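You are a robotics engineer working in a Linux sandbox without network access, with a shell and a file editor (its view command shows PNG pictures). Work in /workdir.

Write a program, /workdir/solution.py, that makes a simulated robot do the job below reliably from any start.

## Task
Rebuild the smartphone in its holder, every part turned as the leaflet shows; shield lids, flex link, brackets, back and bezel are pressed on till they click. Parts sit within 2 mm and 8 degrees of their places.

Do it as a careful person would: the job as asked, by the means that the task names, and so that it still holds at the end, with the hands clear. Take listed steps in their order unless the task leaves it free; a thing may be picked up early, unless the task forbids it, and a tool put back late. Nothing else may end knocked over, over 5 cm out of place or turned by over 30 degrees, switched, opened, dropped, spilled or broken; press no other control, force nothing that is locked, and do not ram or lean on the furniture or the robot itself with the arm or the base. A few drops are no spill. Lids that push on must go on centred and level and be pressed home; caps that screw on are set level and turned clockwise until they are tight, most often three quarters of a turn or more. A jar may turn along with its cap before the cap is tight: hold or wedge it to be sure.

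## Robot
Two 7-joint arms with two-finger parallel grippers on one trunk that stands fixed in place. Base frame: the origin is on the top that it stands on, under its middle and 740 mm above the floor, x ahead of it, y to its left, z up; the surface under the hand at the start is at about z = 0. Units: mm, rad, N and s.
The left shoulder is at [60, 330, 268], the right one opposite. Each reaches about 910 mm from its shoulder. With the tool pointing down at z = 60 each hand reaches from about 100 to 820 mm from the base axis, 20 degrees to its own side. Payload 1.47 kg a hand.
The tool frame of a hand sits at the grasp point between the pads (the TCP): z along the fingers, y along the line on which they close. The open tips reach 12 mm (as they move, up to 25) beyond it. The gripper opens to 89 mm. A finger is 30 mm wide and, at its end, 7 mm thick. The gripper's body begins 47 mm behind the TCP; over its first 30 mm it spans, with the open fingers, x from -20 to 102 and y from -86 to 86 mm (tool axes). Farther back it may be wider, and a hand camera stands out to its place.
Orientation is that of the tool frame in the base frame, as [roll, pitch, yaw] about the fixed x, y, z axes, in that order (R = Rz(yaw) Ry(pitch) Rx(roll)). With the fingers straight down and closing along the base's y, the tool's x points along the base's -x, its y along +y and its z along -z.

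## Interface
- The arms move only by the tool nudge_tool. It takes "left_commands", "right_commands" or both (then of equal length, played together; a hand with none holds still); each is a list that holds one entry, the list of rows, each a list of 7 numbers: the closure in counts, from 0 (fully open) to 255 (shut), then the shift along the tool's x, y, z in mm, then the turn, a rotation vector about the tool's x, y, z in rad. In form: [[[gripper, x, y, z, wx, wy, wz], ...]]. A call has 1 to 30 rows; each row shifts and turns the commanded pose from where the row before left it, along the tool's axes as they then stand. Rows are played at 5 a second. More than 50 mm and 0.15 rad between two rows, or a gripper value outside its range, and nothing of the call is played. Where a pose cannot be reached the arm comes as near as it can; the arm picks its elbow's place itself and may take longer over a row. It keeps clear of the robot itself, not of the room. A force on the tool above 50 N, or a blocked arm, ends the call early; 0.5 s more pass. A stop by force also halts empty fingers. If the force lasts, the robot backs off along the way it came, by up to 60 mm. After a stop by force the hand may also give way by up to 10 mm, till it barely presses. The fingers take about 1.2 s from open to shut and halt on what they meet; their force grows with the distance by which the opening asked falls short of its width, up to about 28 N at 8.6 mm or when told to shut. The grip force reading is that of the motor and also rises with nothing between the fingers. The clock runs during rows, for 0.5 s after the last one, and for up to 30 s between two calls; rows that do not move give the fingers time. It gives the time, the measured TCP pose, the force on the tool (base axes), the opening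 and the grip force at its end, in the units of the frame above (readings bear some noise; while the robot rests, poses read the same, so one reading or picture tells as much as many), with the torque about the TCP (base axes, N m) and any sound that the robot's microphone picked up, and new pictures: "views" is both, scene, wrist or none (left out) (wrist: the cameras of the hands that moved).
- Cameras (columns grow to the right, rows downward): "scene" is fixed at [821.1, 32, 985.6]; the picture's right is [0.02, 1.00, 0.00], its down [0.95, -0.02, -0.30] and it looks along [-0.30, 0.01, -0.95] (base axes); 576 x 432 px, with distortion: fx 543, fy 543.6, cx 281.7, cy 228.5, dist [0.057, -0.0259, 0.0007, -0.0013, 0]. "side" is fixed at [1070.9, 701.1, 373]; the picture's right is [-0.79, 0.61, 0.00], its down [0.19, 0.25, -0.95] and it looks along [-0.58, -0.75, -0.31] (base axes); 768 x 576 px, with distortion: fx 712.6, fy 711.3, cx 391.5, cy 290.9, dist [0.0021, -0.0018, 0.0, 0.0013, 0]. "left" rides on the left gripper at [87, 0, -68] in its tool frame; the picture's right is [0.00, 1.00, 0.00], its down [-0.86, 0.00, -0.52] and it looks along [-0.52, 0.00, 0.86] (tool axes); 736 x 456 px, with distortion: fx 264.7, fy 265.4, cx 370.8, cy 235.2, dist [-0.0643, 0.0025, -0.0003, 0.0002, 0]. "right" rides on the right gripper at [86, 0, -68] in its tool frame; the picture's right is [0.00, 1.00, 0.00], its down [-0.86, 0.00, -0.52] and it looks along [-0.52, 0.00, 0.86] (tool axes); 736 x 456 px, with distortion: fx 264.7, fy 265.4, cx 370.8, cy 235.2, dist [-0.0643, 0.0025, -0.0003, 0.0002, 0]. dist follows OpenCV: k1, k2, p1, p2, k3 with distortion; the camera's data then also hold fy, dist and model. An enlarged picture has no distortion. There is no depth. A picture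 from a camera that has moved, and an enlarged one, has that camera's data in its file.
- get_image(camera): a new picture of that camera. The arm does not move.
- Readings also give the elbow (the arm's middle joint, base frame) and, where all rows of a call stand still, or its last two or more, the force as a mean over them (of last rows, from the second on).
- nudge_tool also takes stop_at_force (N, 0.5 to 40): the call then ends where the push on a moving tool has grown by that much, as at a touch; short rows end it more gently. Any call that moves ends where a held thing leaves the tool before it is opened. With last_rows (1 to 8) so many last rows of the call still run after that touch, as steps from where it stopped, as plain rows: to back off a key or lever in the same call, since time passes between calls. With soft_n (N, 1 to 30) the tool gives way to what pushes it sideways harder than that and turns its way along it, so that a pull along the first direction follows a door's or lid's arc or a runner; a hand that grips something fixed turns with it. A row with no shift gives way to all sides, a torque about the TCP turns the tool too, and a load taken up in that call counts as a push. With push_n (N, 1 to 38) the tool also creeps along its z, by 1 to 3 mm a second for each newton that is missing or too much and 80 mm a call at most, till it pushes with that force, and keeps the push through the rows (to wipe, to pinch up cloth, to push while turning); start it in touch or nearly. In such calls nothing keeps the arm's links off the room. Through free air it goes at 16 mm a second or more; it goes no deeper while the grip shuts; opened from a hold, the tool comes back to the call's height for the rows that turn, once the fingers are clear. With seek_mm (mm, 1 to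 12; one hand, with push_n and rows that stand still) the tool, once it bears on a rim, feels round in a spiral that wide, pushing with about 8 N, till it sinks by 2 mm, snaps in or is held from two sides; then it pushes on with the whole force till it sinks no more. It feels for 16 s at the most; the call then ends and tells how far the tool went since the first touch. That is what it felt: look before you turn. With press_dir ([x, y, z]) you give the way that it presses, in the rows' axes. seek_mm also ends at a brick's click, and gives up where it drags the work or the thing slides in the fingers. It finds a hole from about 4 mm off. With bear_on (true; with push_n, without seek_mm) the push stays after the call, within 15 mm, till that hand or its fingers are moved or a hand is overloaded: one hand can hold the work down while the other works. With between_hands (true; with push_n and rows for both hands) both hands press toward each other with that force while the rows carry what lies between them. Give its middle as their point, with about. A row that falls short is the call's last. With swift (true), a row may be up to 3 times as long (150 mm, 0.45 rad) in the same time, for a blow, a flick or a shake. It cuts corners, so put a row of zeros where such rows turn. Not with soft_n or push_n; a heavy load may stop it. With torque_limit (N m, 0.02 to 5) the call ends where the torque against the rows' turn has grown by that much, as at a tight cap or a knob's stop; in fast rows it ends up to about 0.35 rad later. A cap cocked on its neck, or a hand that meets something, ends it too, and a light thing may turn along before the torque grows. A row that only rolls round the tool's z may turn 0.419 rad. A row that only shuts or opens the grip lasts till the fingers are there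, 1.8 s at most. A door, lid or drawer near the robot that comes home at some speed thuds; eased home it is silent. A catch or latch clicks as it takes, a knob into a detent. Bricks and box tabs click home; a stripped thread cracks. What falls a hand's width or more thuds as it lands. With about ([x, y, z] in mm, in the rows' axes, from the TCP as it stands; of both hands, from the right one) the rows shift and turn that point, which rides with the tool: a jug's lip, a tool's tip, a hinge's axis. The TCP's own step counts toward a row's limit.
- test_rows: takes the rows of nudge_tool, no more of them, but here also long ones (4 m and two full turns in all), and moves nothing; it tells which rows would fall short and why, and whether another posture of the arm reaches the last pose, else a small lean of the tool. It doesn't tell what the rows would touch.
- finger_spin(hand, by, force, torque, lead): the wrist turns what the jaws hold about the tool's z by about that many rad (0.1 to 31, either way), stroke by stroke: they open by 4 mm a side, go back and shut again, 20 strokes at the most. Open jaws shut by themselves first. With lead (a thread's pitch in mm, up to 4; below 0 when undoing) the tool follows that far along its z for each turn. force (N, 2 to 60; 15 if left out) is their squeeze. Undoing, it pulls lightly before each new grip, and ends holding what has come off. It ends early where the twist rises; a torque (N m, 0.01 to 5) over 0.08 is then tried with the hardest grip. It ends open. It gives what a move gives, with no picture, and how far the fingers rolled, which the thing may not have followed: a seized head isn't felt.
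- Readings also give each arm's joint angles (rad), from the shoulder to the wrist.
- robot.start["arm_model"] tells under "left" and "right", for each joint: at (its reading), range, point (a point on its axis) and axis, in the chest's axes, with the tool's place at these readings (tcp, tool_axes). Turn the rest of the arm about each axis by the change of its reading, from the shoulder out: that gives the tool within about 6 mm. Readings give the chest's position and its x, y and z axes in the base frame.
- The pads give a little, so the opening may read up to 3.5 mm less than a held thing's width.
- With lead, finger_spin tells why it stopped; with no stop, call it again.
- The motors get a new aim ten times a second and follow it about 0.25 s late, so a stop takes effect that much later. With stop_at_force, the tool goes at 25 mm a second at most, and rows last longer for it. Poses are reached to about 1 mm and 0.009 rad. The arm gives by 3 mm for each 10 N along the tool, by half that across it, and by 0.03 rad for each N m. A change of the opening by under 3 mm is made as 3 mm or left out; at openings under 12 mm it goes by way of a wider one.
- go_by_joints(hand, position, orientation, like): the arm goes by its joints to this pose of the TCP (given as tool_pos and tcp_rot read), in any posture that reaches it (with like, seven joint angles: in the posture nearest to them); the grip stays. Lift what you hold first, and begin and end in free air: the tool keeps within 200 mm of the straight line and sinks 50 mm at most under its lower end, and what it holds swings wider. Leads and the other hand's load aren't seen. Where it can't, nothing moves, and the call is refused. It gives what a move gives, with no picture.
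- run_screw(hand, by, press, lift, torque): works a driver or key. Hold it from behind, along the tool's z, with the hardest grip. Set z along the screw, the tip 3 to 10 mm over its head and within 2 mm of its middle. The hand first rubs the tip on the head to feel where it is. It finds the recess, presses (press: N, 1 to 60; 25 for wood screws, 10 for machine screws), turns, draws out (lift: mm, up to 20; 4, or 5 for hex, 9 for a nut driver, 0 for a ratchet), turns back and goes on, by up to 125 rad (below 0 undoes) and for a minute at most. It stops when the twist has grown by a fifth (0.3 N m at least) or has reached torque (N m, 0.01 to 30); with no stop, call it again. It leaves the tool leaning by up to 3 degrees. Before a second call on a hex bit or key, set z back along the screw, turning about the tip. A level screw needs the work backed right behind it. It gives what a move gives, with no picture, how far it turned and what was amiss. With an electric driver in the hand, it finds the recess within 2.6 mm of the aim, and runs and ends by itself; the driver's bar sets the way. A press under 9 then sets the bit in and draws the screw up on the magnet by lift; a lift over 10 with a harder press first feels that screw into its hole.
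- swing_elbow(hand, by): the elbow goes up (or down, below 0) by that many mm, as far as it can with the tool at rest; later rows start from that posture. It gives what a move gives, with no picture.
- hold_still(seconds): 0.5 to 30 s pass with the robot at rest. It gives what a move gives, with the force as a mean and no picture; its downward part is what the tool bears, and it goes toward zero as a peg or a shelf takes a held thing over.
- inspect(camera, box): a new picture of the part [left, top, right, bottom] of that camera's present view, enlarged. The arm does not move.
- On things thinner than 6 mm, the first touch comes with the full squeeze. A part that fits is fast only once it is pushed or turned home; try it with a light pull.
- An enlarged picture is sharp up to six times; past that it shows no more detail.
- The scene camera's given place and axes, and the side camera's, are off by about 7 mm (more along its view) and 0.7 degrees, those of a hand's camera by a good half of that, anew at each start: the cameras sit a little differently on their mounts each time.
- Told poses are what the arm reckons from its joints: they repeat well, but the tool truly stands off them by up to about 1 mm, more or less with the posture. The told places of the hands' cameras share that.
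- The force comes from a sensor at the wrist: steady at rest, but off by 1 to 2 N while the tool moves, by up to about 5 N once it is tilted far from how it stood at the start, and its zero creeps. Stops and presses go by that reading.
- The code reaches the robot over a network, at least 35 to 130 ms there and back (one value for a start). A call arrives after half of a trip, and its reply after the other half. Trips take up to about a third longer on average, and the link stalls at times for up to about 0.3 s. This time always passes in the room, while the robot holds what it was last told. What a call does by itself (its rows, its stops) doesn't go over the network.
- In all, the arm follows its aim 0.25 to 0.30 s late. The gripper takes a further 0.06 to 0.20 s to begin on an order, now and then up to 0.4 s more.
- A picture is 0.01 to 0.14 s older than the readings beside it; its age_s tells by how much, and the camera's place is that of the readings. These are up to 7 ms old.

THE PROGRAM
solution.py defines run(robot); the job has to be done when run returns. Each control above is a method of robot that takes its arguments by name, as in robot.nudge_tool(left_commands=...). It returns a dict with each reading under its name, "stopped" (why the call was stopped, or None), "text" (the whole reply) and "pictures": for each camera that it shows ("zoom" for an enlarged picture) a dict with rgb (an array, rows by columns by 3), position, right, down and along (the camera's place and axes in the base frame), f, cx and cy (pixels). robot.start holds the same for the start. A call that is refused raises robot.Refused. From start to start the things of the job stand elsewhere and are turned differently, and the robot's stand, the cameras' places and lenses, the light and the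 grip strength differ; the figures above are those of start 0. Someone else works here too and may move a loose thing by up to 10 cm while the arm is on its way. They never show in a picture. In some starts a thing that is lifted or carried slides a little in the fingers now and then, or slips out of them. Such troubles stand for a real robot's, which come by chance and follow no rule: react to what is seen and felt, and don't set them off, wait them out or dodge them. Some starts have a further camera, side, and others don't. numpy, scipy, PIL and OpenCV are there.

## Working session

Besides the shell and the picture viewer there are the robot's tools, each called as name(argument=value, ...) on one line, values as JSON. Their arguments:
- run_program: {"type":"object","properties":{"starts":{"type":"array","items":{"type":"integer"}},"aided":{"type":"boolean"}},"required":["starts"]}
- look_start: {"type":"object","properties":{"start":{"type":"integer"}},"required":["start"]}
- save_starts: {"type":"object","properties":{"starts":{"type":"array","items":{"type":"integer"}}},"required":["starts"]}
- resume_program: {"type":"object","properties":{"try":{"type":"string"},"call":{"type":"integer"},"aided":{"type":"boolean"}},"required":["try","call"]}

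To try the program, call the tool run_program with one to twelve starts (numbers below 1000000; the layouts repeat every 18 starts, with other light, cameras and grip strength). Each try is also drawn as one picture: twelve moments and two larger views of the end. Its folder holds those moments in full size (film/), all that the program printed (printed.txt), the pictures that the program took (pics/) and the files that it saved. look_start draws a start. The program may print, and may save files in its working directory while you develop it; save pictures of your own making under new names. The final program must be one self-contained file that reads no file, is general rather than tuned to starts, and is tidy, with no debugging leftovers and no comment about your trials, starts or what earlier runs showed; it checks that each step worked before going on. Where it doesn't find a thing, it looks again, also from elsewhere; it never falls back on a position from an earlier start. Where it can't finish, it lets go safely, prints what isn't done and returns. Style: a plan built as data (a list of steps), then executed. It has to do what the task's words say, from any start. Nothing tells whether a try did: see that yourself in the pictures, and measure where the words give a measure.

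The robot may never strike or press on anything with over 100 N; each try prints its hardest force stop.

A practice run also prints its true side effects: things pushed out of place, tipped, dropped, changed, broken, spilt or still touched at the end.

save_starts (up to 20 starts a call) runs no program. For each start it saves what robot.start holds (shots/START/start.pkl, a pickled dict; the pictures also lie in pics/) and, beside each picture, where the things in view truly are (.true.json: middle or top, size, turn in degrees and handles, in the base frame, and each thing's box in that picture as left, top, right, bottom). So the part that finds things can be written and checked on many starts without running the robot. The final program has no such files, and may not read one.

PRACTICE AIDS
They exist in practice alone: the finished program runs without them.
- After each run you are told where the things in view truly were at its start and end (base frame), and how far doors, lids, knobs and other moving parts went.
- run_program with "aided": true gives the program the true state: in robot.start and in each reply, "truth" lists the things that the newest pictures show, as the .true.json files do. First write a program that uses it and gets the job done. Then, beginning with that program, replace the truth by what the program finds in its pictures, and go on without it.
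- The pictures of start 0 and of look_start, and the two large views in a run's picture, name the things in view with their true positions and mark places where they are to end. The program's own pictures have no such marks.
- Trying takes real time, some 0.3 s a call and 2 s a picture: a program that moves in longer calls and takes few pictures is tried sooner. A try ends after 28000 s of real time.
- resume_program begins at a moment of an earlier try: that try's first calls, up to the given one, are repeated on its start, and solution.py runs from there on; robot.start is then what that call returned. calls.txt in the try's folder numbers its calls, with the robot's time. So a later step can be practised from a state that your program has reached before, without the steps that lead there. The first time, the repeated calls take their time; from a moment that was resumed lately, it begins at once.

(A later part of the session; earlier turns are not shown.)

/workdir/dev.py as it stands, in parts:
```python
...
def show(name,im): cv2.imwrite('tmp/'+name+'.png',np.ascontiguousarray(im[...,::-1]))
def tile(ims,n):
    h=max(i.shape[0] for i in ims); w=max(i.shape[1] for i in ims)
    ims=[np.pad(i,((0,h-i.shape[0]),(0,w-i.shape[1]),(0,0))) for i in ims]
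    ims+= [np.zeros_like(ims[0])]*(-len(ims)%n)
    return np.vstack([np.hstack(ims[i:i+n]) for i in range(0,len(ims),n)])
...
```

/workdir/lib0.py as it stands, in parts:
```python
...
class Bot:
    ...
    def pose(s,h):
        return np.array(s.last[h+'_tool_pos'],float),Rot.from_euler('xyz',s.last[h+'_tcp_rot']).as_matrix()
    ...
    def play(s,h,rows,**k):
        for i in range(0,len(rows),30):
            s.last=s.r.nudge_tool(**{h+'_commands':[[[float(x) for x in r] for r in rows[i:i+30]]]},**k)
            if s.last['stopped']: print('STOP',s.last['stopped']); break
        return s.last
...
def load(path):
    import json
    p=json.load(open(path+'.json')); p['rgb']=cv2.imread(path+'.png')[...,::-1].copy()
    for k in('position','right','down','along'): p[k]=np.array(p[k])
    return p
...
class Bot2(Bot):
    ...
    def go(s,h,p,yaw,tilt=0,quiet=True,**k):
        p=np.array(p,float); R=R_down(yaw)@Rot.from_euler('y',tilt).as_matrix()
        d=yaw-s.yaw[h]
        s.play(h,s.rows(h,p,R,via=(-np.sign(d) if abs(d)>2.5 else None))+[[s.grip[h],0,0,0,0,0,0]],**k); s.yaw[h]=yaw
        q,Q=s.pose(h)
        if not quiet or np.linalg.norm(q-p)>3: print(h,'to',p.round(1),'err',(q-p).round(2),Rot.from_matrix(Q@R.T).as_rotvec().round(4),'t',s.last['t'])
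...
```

View /workdir/tmp/a.png

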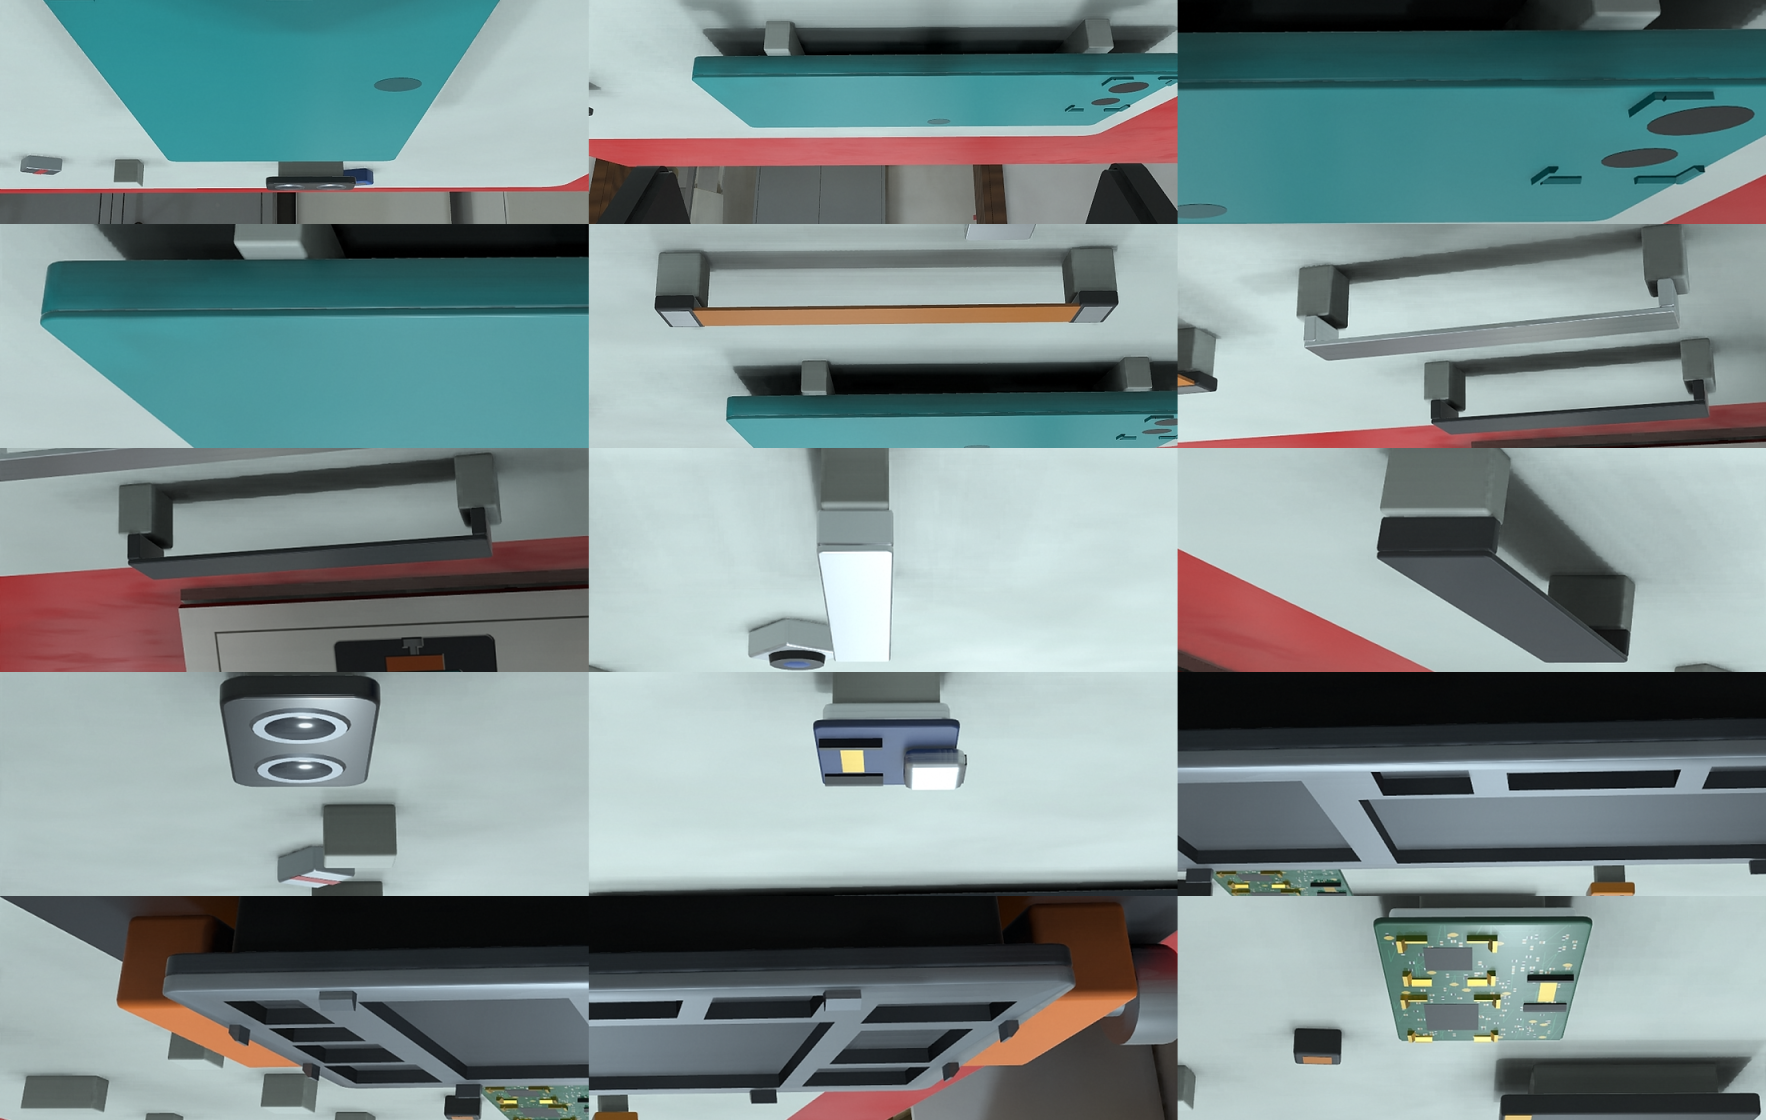

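```bash
cd /workdir; python3 -c "
from dev import *
A=pickle.load(open('runs/008_start0/log.pkl','rb'))
show('a',cv2.resize(tile([A[i]['rgb'][::-1,::-1][:,60:676] for i in (15,19,23,25,27)]+[A[i]['rgb'][:,60:676] for i in (18,20,22,24)],3),None,fx=.85,fy=.85,interpolation=cv2.INTER_AREA))
"
```

```text
(no output)
```

View /workdir/tmp/a.png

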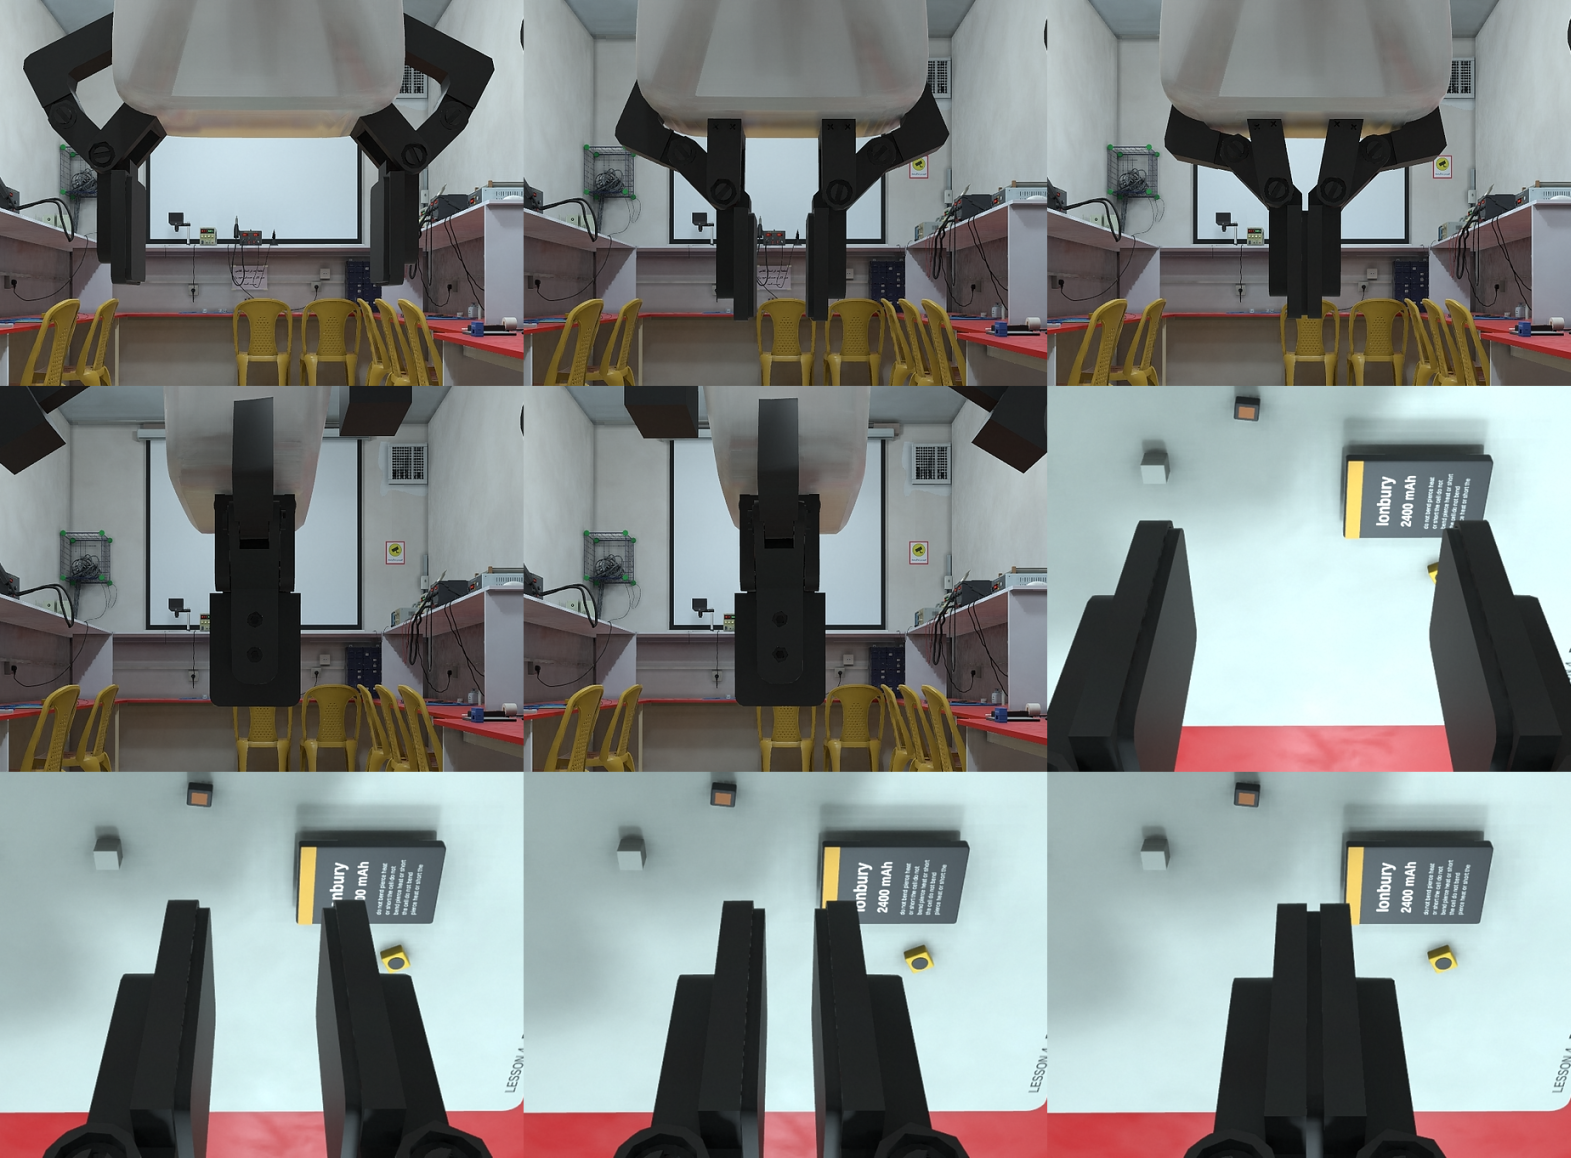

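```bash
cd /workdir
cat lib0.py > solution.py; cat >> solution.py <<'E'
def run(robot):
    b=Bot2(robot); h='right'
    b.go(h,[450,-300,100],-np.pi/2)
    b.grip[h]=215
    b.go(h,[450,-300,50],-np.pi/2)
    p0,R0=b.pose(h)
    def st(d,n=1,still=0,**k):
        b.play(h,[[b.grip[h],*d]]*n+[[b.grip[h],0,0,0,0,0,0]]*still,**k)
        p,R=b.pose(h); print(d,n,'->',(R0.T@(p-p0)).round(2),(Rot.from_matrix(R0.T@R).as_rotvec()*1e3).round(1),b.last[h+'_force'],b.last['t'],b.last['stopped'])
    print(p0)
    st([0]*6);st([0]*6,5)
    for ax in (0,1,2):
        for s in (.2,.2,.2,.2,.5,-.2,-.2,-.2,-.5,-.2):
            d=[0]*6; d[ax]=s; st(d)
    for s in (.003,.003,.003,-.003,-.003,-.003):
        st([0,0,0,0,0,s])
    for i in range(3):
        st([0,0,-10,0,0,0],2); st([0,0,10,0,0,0],2)
    st([0,0,2,0,0,0],15,stop_at_force=2); print(b.last['text'])
    st([0]*6,3)
    for i in range(4): st([0,0,.5,0,0,0],1,2)
    for i in range(8): st([0,0,-.5,0,0,0],1,2)
E
```

```text
(no output)
```

run_program(starts=[0], aided=true)

```text
start 0: the program ran to its end; ended at 64 s after 60 calls; force stops 0; side effects: none; picture: runs/009_start0/film.png
truly, at the start (base frame, mm): clamped phone frame middle [576.0, 9.0, 18.0], turned 94.0 degrees; main camera middle [452.0, 124.0, 7.0], turned -127.0 degrees; wide camera middle [397.0, 40.0, 7.0], turned 41.0 degrees; front camera middle [495.0, -181.0, 7.0], turned -97.0 degrees; earpiece middle [403.0, 88.0, 7.0], turned 114.0 degrees; ringer module middle [663.0, 93.0, 7.0], turned -157.0 degrees; headphone jack middle [626.0, 398.0, 7.0], turned -155.0 degrees; vibration unit middle [598.0, 278.0, 7.0], turned 146.0 degrees; antenna module middle [422.0, -35.0, 7.0], turned -162.0 degrees; fingerprint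 sensor middle [584.0, -274.0, 7.0], turned -153.0 degrees; green main board middle [530.0, -120.0, 15.0], turned 90.0 degrees; blue charging board middle [546.0, 190.0, 16.0], turned 90.0 degrees; smartphone battery middle [565.0, -220.0, 16.0], turned 90.0 degrees; large shield lid middle [610.0, -80.0, 15.0], turned 90.0 degrees; small shield lid middle [610.0, -140.0, 15.0], turned 90.0 degrees; main flex link middle [480.0, 260.0, 14.0], turned 90.0 degrees
truly, at the end (base frame, mm): clamped phone frame middle [576.0, 9.0, 18.0], turned 94.0 degrees; main camera middle [452.0, 124.0, 7.0], turned -127.0 degrees; wide camera middle [397.0, 40.0, 7.0], turned 41.0 degrees; front camera middle [495.0, -181.0, 7.0], turned -97.0 degrees; earpiece middle [403.0, 88.0, 7.0], turned 114.0 degrees; ringer module middle [663.0, 93.0, 7.0], turned -157.0 degrees; headphone jack middle [626.0, 398.0, 7.0], turned -155.0 degrees; vibration unit middle [598.0, 278.0, 7.0], turned 146.0 degrees; antenna module middle [422.0, -35.0, 7.0], turned -162.0 degrees; fingerprint sensor middle [584.0, -274.0, 7.0], turned -153.0 degrees; green main board middle [530.0, -120.0, 15.0], turned 90.0 degrees; blue charging board middle [546.0, 190.0, 16.0], turned 90.0 degrees; smartphone battery middle [565.0, -220.0, 16.0], turned 90.0 degrees; large shield lid middle [610.0, -80.0, 15.0], turned 90.0 degrees; small shield lid middle [610.0, -140.0, 15.0], turned 90.0 degrees; main flex link middle [480.0, 260.0, 14.0], turned 90.0 degrees
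] [0.1, -0.1, 0.3] 44.5 None
STOP stopped in row 13 (right hand): the force on the tool changed by as much as was asked; the commanded pose now lies on the row's line, as far along as the tool got
[0, 0, 2, 0, 0, 0] 15 -> [-0.1   0.13 20.6 ] [-1.  0.  0.] [0.1, 0.0, 0.6] 47.6 stopped in row 13 (right hand): the force on the tool changed by as much as was asked; the commanded pose now lies on the row's line, as far along as the tool got
t: 47.6
left_tool_pos: [404.0, 226.8, 276.0]
left_tcp_rot: [-3.142, 0.0, -3.142]
left_force: [0.0, -0.1, -0.1]
left_wrist_torque: [0.01, 0.0, 0.0]
left_width: 88.8
left_grip_force: 0.1
left_joint angles: [0.644, -0.424, -0.3, 2.295, -0.127, 1.255, -2.731]
left_elbow: [10.0, 386.9, 555.9]
right_tool_pos: [449.9, -299.1, 29.3]
right_tcp_rot: [-3.141, -0.005, 1.571]
right_force: [0.1, 0.0, 0.6]
right_wrist_torque: [0.02, -0.02, -0.01]
right_width: 14.1
right_grip_force: 0.1
right_joint angles: [1.077, 0.271, -0.944, 2.52, 0.473, 0.508, -1.841]
right_elbow: [149.0, -254.8, 542.0]
right joints allow a turn about the tool's z of: [5.411, -1.396]
chest position: [-0.0, 0.0, 267.9]
chest axes: [[1.0, 0.0, 0.0], [0.0, 1.0, 0.0], [0.0, 0.0, 1.0]]
stopped in row 13 (right hand): the force on the tool changed by as much as was asked; the commanded pose now lies on the row's line, as far along as the tool got
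[0, 0, 0, 0, 0, 0] 3 -> [-0.1  -0.07 20.6 ] [-1.  0.  0.] [0.1, 0.1, 0.5] 48.9 None
[0, 0, 0.5, 0, 0, 0] 1 -> [-0.1  -0.07 20.6 ] [-1.  0.  0.] [-0.1, 0.2, 0.6] 50.1 None
[0, 0, 0.5, 0, 0, 0] 1 -> [-0.1   0.13 20.6 ] [-1.  0.  0.] [-1.3, 0.1, 3.8] 51.4 None
[0, 0, 0.5, 0, 0, 0] 1 -> [-0.1   0.13 20.6 ] [-1.  0.  0.] [-1.3, 0.2, 3.9] 52.6 None
[0, 0, 0.5, 0, 0, 0] 1 -> [-0.1   0.23 20.6 ] [-0. -2.  0.] [-3.1, 0.2, 7.5] 53.9 None
[0, 0, -0.5, 0, 0, 0] 1 -> [-0.1   0.23 20.6 ] [-0. -2.  0.] [-3.0, 0.2, 7.4] 55.1 None
[0, 0, -0.5, 0, 0, 0] 1 -> [-0.1   0.33 20.6 ] [-1.  0.  0.] [-1.6, 0.1, 4.1] 56.4 None
[0, 0, -0.5, 0, 0, 0] 1 -> [-0.1   0.33 20.6 ] [-1.  0.  0.] [-1.4, 0.0, 4.1] 57.6 None
[0, 0, -0.5, 0, 0, 0] 1 -> [-0.1   0.33 20.5 ] [-1.  0.  0.] [-0.3, -0.1, 0.5] 58.9 None
[0, 0, -0.5, 0, 0, 0] 1 -> [-0.1   0.33 20.6 ] [-1.  0.  0.] [-0.4, -0.3, 0.4] 60.1 None
[0, 0, -0.5, 0, 0, 0] 1 -> [ 0.1   0.13 19.7 ] [-1.  0.  0.] [-0.2, -0.1, 0.1] 61.4 None
[0, 0, -0.5, 0, 0, 0] 1 -> [ 0.1   0.23 19.7 ] [-1.  0.  0.] [-0.2, 0.0, 0.0] 62.6 None
[0, 0, -0.5, 0, 0, 0] 1 -> [1.00e-02 3.30e-01 1.87e+01] [-1.  0.  0.] [-0.2, -0.1, -0.1] 63.9 None
```

```bash
cd /workdir; head -46 runs/009_start0/printed.txt | cut -c1-130
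```

```text
[ 449.8 -299.1   49.9]
[0, 0, 0, 0, 0, 0] 1 -> [ 0.1 -0.  -0.3] [-1.  0.  0.] [0.2, 0.0, 0.2] 5.3 None
[0, 0, 0, 0, 0, 0] 5 -> [ 0.1  0.1 -0.3] [-1.  0.  0.] [0.1, 0.0, 0.2] 7.0 None
[0.2, 0, 0, 0, 0, 0] 1 -> [ 0.1 -0.  -0.3] [-1.  0.  0.] [0.1, 0.1, 0.3] 7.9 None
[0.2, 0, 0, 0, 0, 0] 1 -> [ 0.1 -0.  -0.3] [-1.  0.  0.] [0.1, 0.1, 0.1] 8.8 None
[0.2, 0, 0, 0, 0, 0] 1 -> [ 1.1   0.2  -0.29] [-1.  0.  0.] [0.0, -0.1, 0.2] 9.6 None
[0.2, 0, 0, 0, 0, 0] 1 -> [ 1.   0.2 -0.3] [-1.  0.  0.] [0.3, 0.0, 0.1] 10.5 None
[0.5, 0, 0, 0, 0, 0] 1 -> [ 0.9  0.2 -0.3] [-1.  0.  0.] [0.1, 0.0, 0.3] 11.3 None
[-0.2, 0, 0, 0, 0, 0] 1 -> [ 1.   0.2 -0.3] [-1.  0.  0.] [0.0, -0.1, 0.3] 12.2 None
[-0.2, 0, 0, 0, 0, 0] 1 -> [ 1.   0.2 -0.3] [-1.  0.  0.] [0.1, 0.0, 0.1] 13.2 None
[-0.2, 0, 0, 0, 0, 0] 1 -> [ 1.   0.2 -0.3] [-1.  0.  0.] [0.1, -0.1, 0.1] 14.1 None
[-0.5, 0, 0, 0, 0, 0] 1 -> [-0.1  0.2 -0.2] [-1.  0.  0.] [0.0, -0.2, 0.1] 14.9 None
[-0.2, 0, 0, 0, 0, 0] 1 -> [ 0.   0.1 -0.2] [-1.  0.  0.] [0.0, 0.0, 0.2] 15.8 None
[0, 0.2, 0, 0, 0, 0] 1 -> [ 0.   0.2 -0.2] [-1.  0.  0.] [-0.1, 0.0, 0.0] 16.6 None
[0, 0.2, 0, 0, 0, 0] 1 -> [ 0.   0.2 -0.2] [-1.  0.  0.] [0.0, 0.0, 0.1] 17.5 None
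[0, 0.2, 0, 0, 0, 0] 1 -> [ 0.   0.1 -0.2] [-1.  0.  0.] [0.0, 0.1, 0.2] 18.4 None
[0, 0.2, 0, 0, 0, 0] 1 -> [ 0.   0.1 -0.2] [-1.  0.  0.] [0.1, 0.0, 0.1] 19.2 None
[0, 0.5, 0, 0, 0, 0] 1 -> [ 0.2  1.1 -0.4] [-1.  0.  0.] [0.2, -0.1, 0.1] 20.1 None
[0, -0.2, 0, 0, 0, 0] 1 -> [ 0.2  1.  -0.3] [-1.  0.  0.] [-0.1, -0.1, 0.0] 20.9 None
[0, -0.2, 0, 0, 0, 0] 1 -> [ 0.2  1.  -0.4] [-1.  0.  0.] [-0.1, -0.1, 0.2] 21.8 None
[0, -0.2, 0, 0, 0, 0] 1 -> [ 0.2  1.  -0.4] [-1.  0.  0.] [0.1, 0.0, 0.1] 22.6 None
[0, -0.5, 0, 0, 0, 0] 1 -> [-0.1 -0.1 -0.2] [-1.  0.  0.] [-0.1, 0.0, -0.1] 23.5 None
[0, -0.2, 0, 0, 0, 0] 1 -> [ 0.  -0.  -0.3] [-1.  0.  0.] [-0.1, -0.1, 0.1] 24.3 None
[0, 0, 0.2, 0, 0, 0] 1 -> [ 0.  -0.  -0.3] [-1.  0.  0.] [0.1, 0.0, 0.0] 25.2 None
[0, 0, 0.2, 0, 0, 0] 1 -> [ 0.  -0.  -0.3] [-1.  0.  0.] [-0.1, -0.1, 0.0] 26.1 None
[0, 0, 0.2, 0, 0, 0] 1 -> [ 0.  -0.  -0.3] [-1.  0.  0.] [0.0, -0.2, 0.1] 26.9 None
[0, 0, 0.2, 0, 0, 0] 1 -> [-0.01 -0.1   1.1 ] [-1.  0.  0.] [-0.2, 0.1, 0.1] 27.8 None
[0, 0, 0.5, 0, 0, 0] 1 -> [-0.01 -0.1   1.2 ] [-1.  0.  0.] [0.0, 0.1, 0.1] 28.6 None
[0, 0, -0.2, 0, 0, 0] 1 -> [-0.01 -0.1   1.2 ] [-1.  0.  0.] [-0.1, 0.0, 0.1] 29.5 None
[0, 0, -0.2, 0, 0, 0] 1 -> [-0.01 -0.1   1.2 ] [-1.  0.  0.] [-0.2, 0.1, 0.1] 30.4 None
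[0, 0, -0.2, 0, 0, 0] 1 -> [-0.01 -0.1   1.2 ] [-1.  0.  0.] [-0.1, 0.0, 0.2] 31.2 None
[0, 0, -0.5, 0, 0, 0] 1 -> [-0.1 -0.4 -0.1] [-1.  0.  0.] [-0.1, -0.1, 0.3] 32.1 None
[0, 0, -0.2, 0, 0, 0] 1 -> [ 0.  -0.3 -0.1] [-1.  0.  0.] [0.0, 0.0, 0.2] 33.0 None
[0, 0, 0, 0, 0, 0.003] 1 -> [-0.1 -0.3 -0.1] [-1.  0.  0.] [-0.2, 0.0, 0.3] 33.8 None
[0, 0, 0, 0, 0, 0.003] 1 -> [ 0.  -0.3 -0.1] [-1.  0.  0.] [0.1, 0.0, 0.3] 34.7 None
[0, 0, 0, 0, 0, 0.003] 1 -> [-0.1 -0.3 -0.1] [-2.  0.  9.] [-0.2, 0.0, 0.2] 35.5 None
[0, 0, 0, 0, 0, -0.003] 1 -> [-0.1 -0.3 -0. ] [-2.  0.  9.] [-0.2, -0.1, 0.1] 36.4 None
[0, 0, 0, 0, 0, -0.003] 1 -> [ 0.  -0.3  0. ] [-1.  0.  0.] [0.1, -0.1, 0.1] 37.3 None
[0, 0, 0, 0, 0, -0.003] 1 -> [-0.1 -0.3 -0. ] [-1.  0.  0.] [-0.2, -0.1, 0.3] 38.1 None
[0, 0, -10, 0, 0, 0] 2 -> [  0.2    0.17 -20.1 ] [-1.  0.  0.] [0.0, -0.2, -0.1] 39.2 None
[0, 0, 10, 0, 0, 0] 2 -> [-0.2  0.1 -0.3] [-1.  0.  0.] [-0.1, 0.0, 0.1] 40.2 None
[0, 0, -10, 0, 0, 0] 2 -> [ -0.1   -0.03 -20.1 ] [-1.  0.  0.] [-0.1, -0.1, 0.0] 41.3 None
[0, 0, 10, 0, 0, 0] 2 -> [ 0.1 -0.  -0.5] [0. 0. 0.] [0.0, 0.0, 0.2] 42.4 None
[0, 0, -10, 0, 0, 0] 2 -> [  0.3    0.07 -20.5 ] [-1.  0.  0.] [0.1, -0.1, 0.0] 43.4 None
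[0, 0, 10, 0, 0, 0] 2 -> [-0.1  0.3  0.1] [0. 0. 0.] [0.1, -0.1, 0.3] 44.5 None
STOP stopped in row 13 (right hand): the force on the tool changed by as much as was asked; the commanded pose now lies on the row
```

```bash
cd /workdir; cat lib0.py > solution.py; cat >> solution.py <<'E'
def run(robot):
    b=Bot2(robot); h='right'
    b.go(h,[450,-300,100],-1.0)
    b.grip[h]=215
    b.go(h,[450,-300,50],-1.0)
    p0,R0=b.pose(h)
    def rep(d):
        p,R=b.pose(h); print(d,'base',(p-p0).round(1),'rot tool',(Rot.from_matrix(R0.T@R).as_rotvec()*1e3).round(0),'rot base',(Rot.from_matrix(R@R0.T).as_rotvec()*1e3).round(0),b.last[h+'_force'][2])
    def st(d,n=1,still=0,**k):
        b.play(h,[[b.grip[h],*d]]*n+[[b.grip[h],0,0,0,0,0,0]]*still,**k); rep(d)
    print(p0, b.last[h+'_tcp_rot'])
    for i in range(12): st([.3,0,0,0,0,0])
    for i in range(8): st([0,0,0,.003,0,0])
    for i in range(8): st([0,0,0,0,.003,0])
    for i in range(5):
        b.last=robot.go_by_joints(hand=h,position=[450+.25*i,-300,50],orientation=list(Rot.from_matrix(R0).as_euler('xyz'))); rep(('gbj',i,b.last['t']))
    st([0]*6)
    for i in range(5): st([.3,0,0,0,0,0],soft_n=20)
    print(robot.test_rows(right_commands=[[[200,100,0,0,0,0,3]]]))
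E
```

```text
(no output)
```

run_program(starts=[0], aided=true)

```text
start 0: the program ran to its end; ended at 38 s after 42 calls; force stops 0; side effects: none; picture: runs/010_start0/film.png
truly, at the start (base frame, mm): clamped phone frame middle [576.0, 9.0, 18.0], turned 94.0 degrees; main camera middle [452.0, 124.0, 7.0], turned -127.0 degrees; wide camera middle [397.0, 40.0, 7.0], turned 41.0 degrees; front camera middle [495.0, -181.0, 7.0], turned -97.0 degrees; earpiece middle [403.0, 88.0, 7.0], turned 114.0 degrees; ringer module middle [663.0, 93.0, 7.0], turned -157.0 degrees; headphone jack middle [626.0, 398.0, 7.0], turned -155.0 degrees; vibration unit middle [598.0, 278.0, 7.0], turned 146.0 degrees; antenna module middle [422.0, -35.0, 7.0], turned -162.0 degrees; fingerprint sensor middle [584.0, -274.0, 7.0], turned -153.0 degrees; green main board middle [530.0, -120.0, 15.0], turned 90.0 degrees; blue charging board middle [546.0, 190.0, 16.0], turned 90.0 degrees; smartphone battery middle [565.0, -220.0, 16.0], turned 90.0 degrees; large shield lid middle [610.0, -80.0, 15.0], turned 90.0 degrees; small shield lid middle [610.0, -140.0, 15.0], turned 90.0 degrees; main flex link middle [480.0, 260.0, 14.0], turned 90.0 degrees
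truly, at the end (base frame, mm): clamped phone frame middle [576.0, 9.0, 18.0], turned 94.0 degrees; main camera middle [452.0, 124.0, 7.0], turned -127.0 degrees; wide camera middle [397.0, 40.0, 7.0], turned 41.0 degrees; front camera middle [495.0, -181.0, 7.0], turned -97.0 degrees; earpiece middle [403.0, 88.0, 7.0], turned 114.0 degrees; ringer module middle [663.0, 93.0, 7.0], turned -157.0 degrees; headphone jack middle [626.0, 398.0, 7.0], turned -155.0 degrees; vibration unit middle [598.0, 278.0, 7.0], turned 146.0 degrees; antenna module middle [422.0, -35.0, 7.0], turned -162.0 degrees; fingerprint sensor middle [584.0, -274.0, 7.0], turned -153.0 degrees; green main board middle [530.0, -120.0, 15.0], turned 90.0 degrees; blue charging board middle [546.0, 190.0, 16.0], turned 90.0 degrees; smartphone battery middle [565.0, -220.0, 16.0], turned 90.0 degrees; large shield lid middle [610.0, -80.0, 15.0], turned 90.0 degrees; small shield lid middle [610.0, -140.0, 15.0], turned 90.0 degrees; main flex link middle [480.0, 260.0, 14.0], turned 90.0 degrees
0, 0] base [-0.7  0.5 -0.3] rot tool [ 5. -0. -0.] rot base [-3.  4.  0.] 0.2
[0.3, 0, 0, 0, 0, 0] base [-0.5  0.6 -0.2] rot tool [ 5. -0. -0.] rot base [-3.  4.  0.] 0.2
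{'stopped': None, 'text': 'every row is in reach', 'every row is in reach': '', 'truth': [{'name': 'clamped phone frame', 'centre': [576.0, 9.0, 18.0], 'size': [110.0, 190.0, 28.0], 'yaw': 94.0, 'tilt': 0, 'foot_top_z': [4.0, 32.0]}, {'name': 'main camera', 'centre': [452.0, 124.0, 7.0], 'size': [14.0, 14.0, 7.0], 'yaw': -127.0, 'tilt': 0, 'foot_top_z': [4.0, 11.0]}, {'name': 'wide camera', 'centre': [397.0, 40.0, 7.0], 'size': [12.0, 12.0, 7.0], 'yaw': 41.0, 'tilt': 0, 'foot_top_z': [4.0, 11.0]}, {'name': 'front camera', 'centre': [495.0, -181.0, 7.0], 'size': [8.0, 10.0, 6.0], 'yaw': -97.0, 'tilt': 0, 'foot_top_z': [4.0, 10.0]}, {'name': 'earpiece', 'centre': [403.0, 88.0, 7.0], 'size': [12.0, 9.0, 5.0], 'yaw': 114.0, 'tilt': 0, 'foot_top_z': [4.0, 9.0]}, {'name': 'ringer module', 'centre': [663.0, 93.0, 7.0], 'size': [13.0, 16.0, 6.0], 'yaw': -157.0, 'tilt': 0, 'foot_top_z': [4.0, 10.0]}, {'name': 'headphone jack', 'centre': [626.0, 398.0, 7.0], 'size': [9.0, 16.0, 6.0], 'yaw': -155.0, 'tilt': 0, 'foot_top_z': [4.0, 10.0]}, {'name': 'vibration unit', 'centre': [598.0, 278.0, 7.0], 'size': [10.0, 13.0, 5.0], 'yaw': 146.0, 'tilt': 0, 'foot_top_z': [4.0, 9.0]}, {'name': 'antenna module', 'centre': [422.0, -35.0, 7.0], 'size': [8.0, 20.0, 5.0], 'yaw': -162.0, 'tilt': 0, 'foot_top_z': [4.0, 9.0]}, {'name': 'fingerprint sensor', 'centre': [584.0, -274.0, 7.0], 'size': [11.0, 11.0, 5.0], 'yaw': -153.0, 'tilt': 0, 'foot_top_z': [4.0, 9.0]}, {'name': 'green main board', 'centre': [530.0, -120.0, 15.0], 'size': [54.0, 30.0, 4.0], 'yaw': 90.0, 'tilt': 0, 'foot_top_z': [13.0, 18.0]}, {'name': 'blue charging board', 'centre': [546.0, 190.0, 16.0], 'size': [22.0, 17.0, 6.0], 'yaw': 90.0, 'tilt': 0, 'foot_top_z': [13.0, 19.0]}, {'name': 'smartphone battery', 'centre': [565.0, -220.0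, 16.0], 'size': [42.0, 60.0, 5.0], 'yaw': 90.0, 'tilt': 0, 'foot_top_z': [13.0, 18.0]}, {'name': 'large shield lid', 'centre': [610.0, -80.0, 15.0], 'size': [20.0, 13.0, 3.0], 'yaw': 90.0, 'tilt': 0, 'foot_top_z': [13.0, 16.0]}, {'name': 'small shield lid', 'centre': [610.0, -140.0, 15.0], 'size': [15.0, 11.0, 3.0], 'yaw': 90.0, 'tilt': 0, 'foot_top_z': [13.0, 16.0]}, {'name': 'main flex link', 'centre': [480.0, 260.0, 14.0], 'size': [11.0, 84.0, 3.0], 'yaw': 90.0, 'tilt': 0, 'foot_top_z': [13.0, 16.0]}], 'pictures': {}}
```

```bash
cd /workdir; head -30 runs/010_start0/printed.txt | cut -c1-130
```

```text
[ 450.5 -299.6   50.1] [3.138, -0.002, 2.147]
[0.3, 0, 0, 0, 0, 0] base [-0.3  0.2  0. ] rot tool [-2.  0. -0.] rot base [ 1. -2. -0.] 0.1
[0.3, 0, 0, 0, 0, 0] base [-1.4  0.2  0. ] rot tool [-2.  0. -0.] rot base [ 1. -2. -0.] 0.1
[0.3, 0, 0, 0, 0, 0] base [-1.3  0.3  0.1] rot tool [-2.  0. -0.] rot base [ 1. -2. -0.] 0.1
[0.3, 0, 0, 0, 0, 0] base [-1.3  1.4 -0.1] rot tool [-2.  0. -0.] rot base [ 1. -2. -0.] 0.3
[0.3, 0, 0, 0, 0, 0] base [-1.3  1.3 -0.1] rot tool [-2.  0. -0.] rot base [ 1. -2. -0.] 0.1
[0.3, 0, 0, 0, 0, 0] base [-1.3  1.3 -0.1] rot tool [-2.  0. -0.] rot base [ 1. -2. -0.] 0.2
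[0.3, 0, 0, 0, 0, 0] base [-1.3  1.3 -0.1] rot tool [-2.  0. -0.] rot base [ 1. -2. -0.] 0.3
[0.3, 0, 0, 0, 0, 0] base [-2.2  2.1 -0.1] rot tool [0. 0. 0.] rot base [0. 0. 0.] 0.1
[0.3, 0, 0, 0, 0, 0] base [-2.1  2.2  0. ] rot tool [-2.  0. -0.] rot base [ 1. -2. -0.] 0.1
[0.3, 0, 0, 0, 0, 0] base [-2.1  2.2  0. ] rot tool [-2.  0. -0.] rot base [ 1. -2. -0.] 0.2
[0.3, 0, 0, 0, 0, 0] base [-2.1  2.2  0. ] rot tool [-2.  0. -0.] rot base [ 1. -2. -0.] 0.0
[0.3, 0, 0, 0, 0, 0] base [-2.1  2.2  0. ] rot tool [-2.  0. -0.] rot base [ 1. -2. -0.] 0.1
[0, 0, 0, 0.003, 0, 0] base [-2.1  3.1 -0.1] rot tool [-2.  0. -0.] rot base [ 1. -2. -0.] 0.1
[0, 0, 0, 0.003, 0, 0] base [-2.2  2.6  0.1] rot tool [5. 5. 0.] rot base [1. 7. 0.] 0.3
[0, 0, 0, 0.003, 0, 0] base [-2.5  2.6  0.1] rot tool [ 7.  5. -0.] rot base [0. 9. 0.] 0.1
[0, 0, 0, 0.003, 0, 0] base [-2.5  2.6  0.1] rot tool [11. -2.  0.] rot base [-8.  8.  0.] 0.1
[0, 0, 0, 0.003, 0, 0] base [-2.5  2.7  0.1] rot tool [11. -2.  0.] rot base [-8.  8.  0.] 0.1
[0, 0, 0, 0.003, 0, 0] base [-2.5  2.9  0. ] rot tool [19.  3. -0.] rot base [-8. 18.  0.] 0.1
[0, 0, 0, 0.003, 0, 0] base [-2.4  2.8  0. ] rot tool [17.  3. -0.] rot base [-7. 16.  0.] 0.1
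[0, 0, 0, 0.003, 0, 0] base [-2.4  2.8  0. ] rot tool [17.  3. -0.] rot base [-7. 16.  0.] 0.1
[0, 0, 0, 0, 0.003, 0] base [-2.4  2.8  0. ] rot tool [17.  3. -0.] rot base [-7. 16.  0.] 0.0
[0, 0, 0, 0, 0.003, 0] base [-2.3  2.7 -0.1] rot tool [26.  8. -0.] rot base [-8. 26.  0.] 0.0
[0, 0, 0, 0, 0.003, 0] base [-2.3  2.8  0. ] rot tool [26.  8. -0.] rot base [-8. 26.  0.] 0.1
[0, 0, 0, 0, 0.003, 0] base [-2.3  2.8  0. ] rot tool [26.  8. -0.] rot base [-8. 26.  0.] -0.1
[0, 0, 0, 0, 0.003, 0] base [-2.3  2.6  0. ] rot tool [21. 15. -0.] rot base [ 1. 26.  0.] 0.0
[0, 0, 0, 0, 0.003, 0] base [-2.3  2.7  0. ] rot tool [21. 15. -0.] rot base [ 1. 26.  0.] -0.1
[0, 0, 0, 0, 0.003, 0] base [-2.4  2.7 -0.1] rot tool [28. 21. -0.] rot base [ 2. 35.  0.] -0.1
[0, 0, 0, 0, 0.003, 0] base [-2.3  2.6 -0.2] rot tool [22. 27. -0.] rot base [11. 33.  0.] 0.2
('gbj', 0, 29.3) base [-0.6 -0.6 -0.2] rot tool [ 5. -0. -0.] rot base [-3.  4.  0.] -0.1
```

```bash
cd /workdir; sed -n 30,40p runs/010_start0/printed.txt | cut -c1-130
```

```text
('gbj', 0, 29.3) base [-0.6 -0.6 -0.2] rot tool [ 5. -0. -0.] rot base [-3.  4.  0.] -0.1
('gbj', 1, 30.3) base [-0.7 -0.5 -0.2] rot tool [ 5. -0. -0.] rot base [-3.  4.  0.] 0.2
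('gbj', 2, 31.2) base [-0.6 -0.6 -0.1] rot tool [ 5. -0. -0.] rot base [-3.  4.  0.] -0.1
('gbj', 3, 32.2) base [ 0.6 -0.3 -0.1] rot tool [ 5. -0. -0.] rot base [-3.  4.  0.] 0.1
('gbj', 4, 33.1) base [ 0.4 -0.3 -0.2] rot tool [ 5. -0. -0.] rot base [-3.  4.  0.] 0.3
[0, 0, 0, 0, 0, 0] base [ 0.4 -0.3 -0.2] rot tool [ 5. -0. -0.] rot base [-3.  4.  0.] 0.3
[0.3, 0, 0, 0, 0, 0] base [ 0.4 -0.3 -0.2] rot tool [ 5. -0. -0.] rot base [-3.  4.  0.] 0.2
[0.3, 0, 0, 0, 0, 0] base [ 0.4 -0.3 -0.2] rot tool [ 5. -0. -0.] rot base [-3.  4.  0.] 0.2
[0.3, 0, 0, 0, 0, 0] base [ 0.6  0.7 -0.2] rot tool [ 5. -0. -0.] rot base [-3.  4.  0.] 0.2
[0.3, 0, 0, 0, 0, 0] base [-0.7  0.5 -0.3] rot tool [ 5. -0. -0.] rot base [-3.  4.  0.] 0.2
[0.3, 0, 0, 0, 0, 0] base [-0.5  0.6 -0.2] rot tool [ 5. -0. -0.] rot base [-3.  4.  0.] 0.2
```

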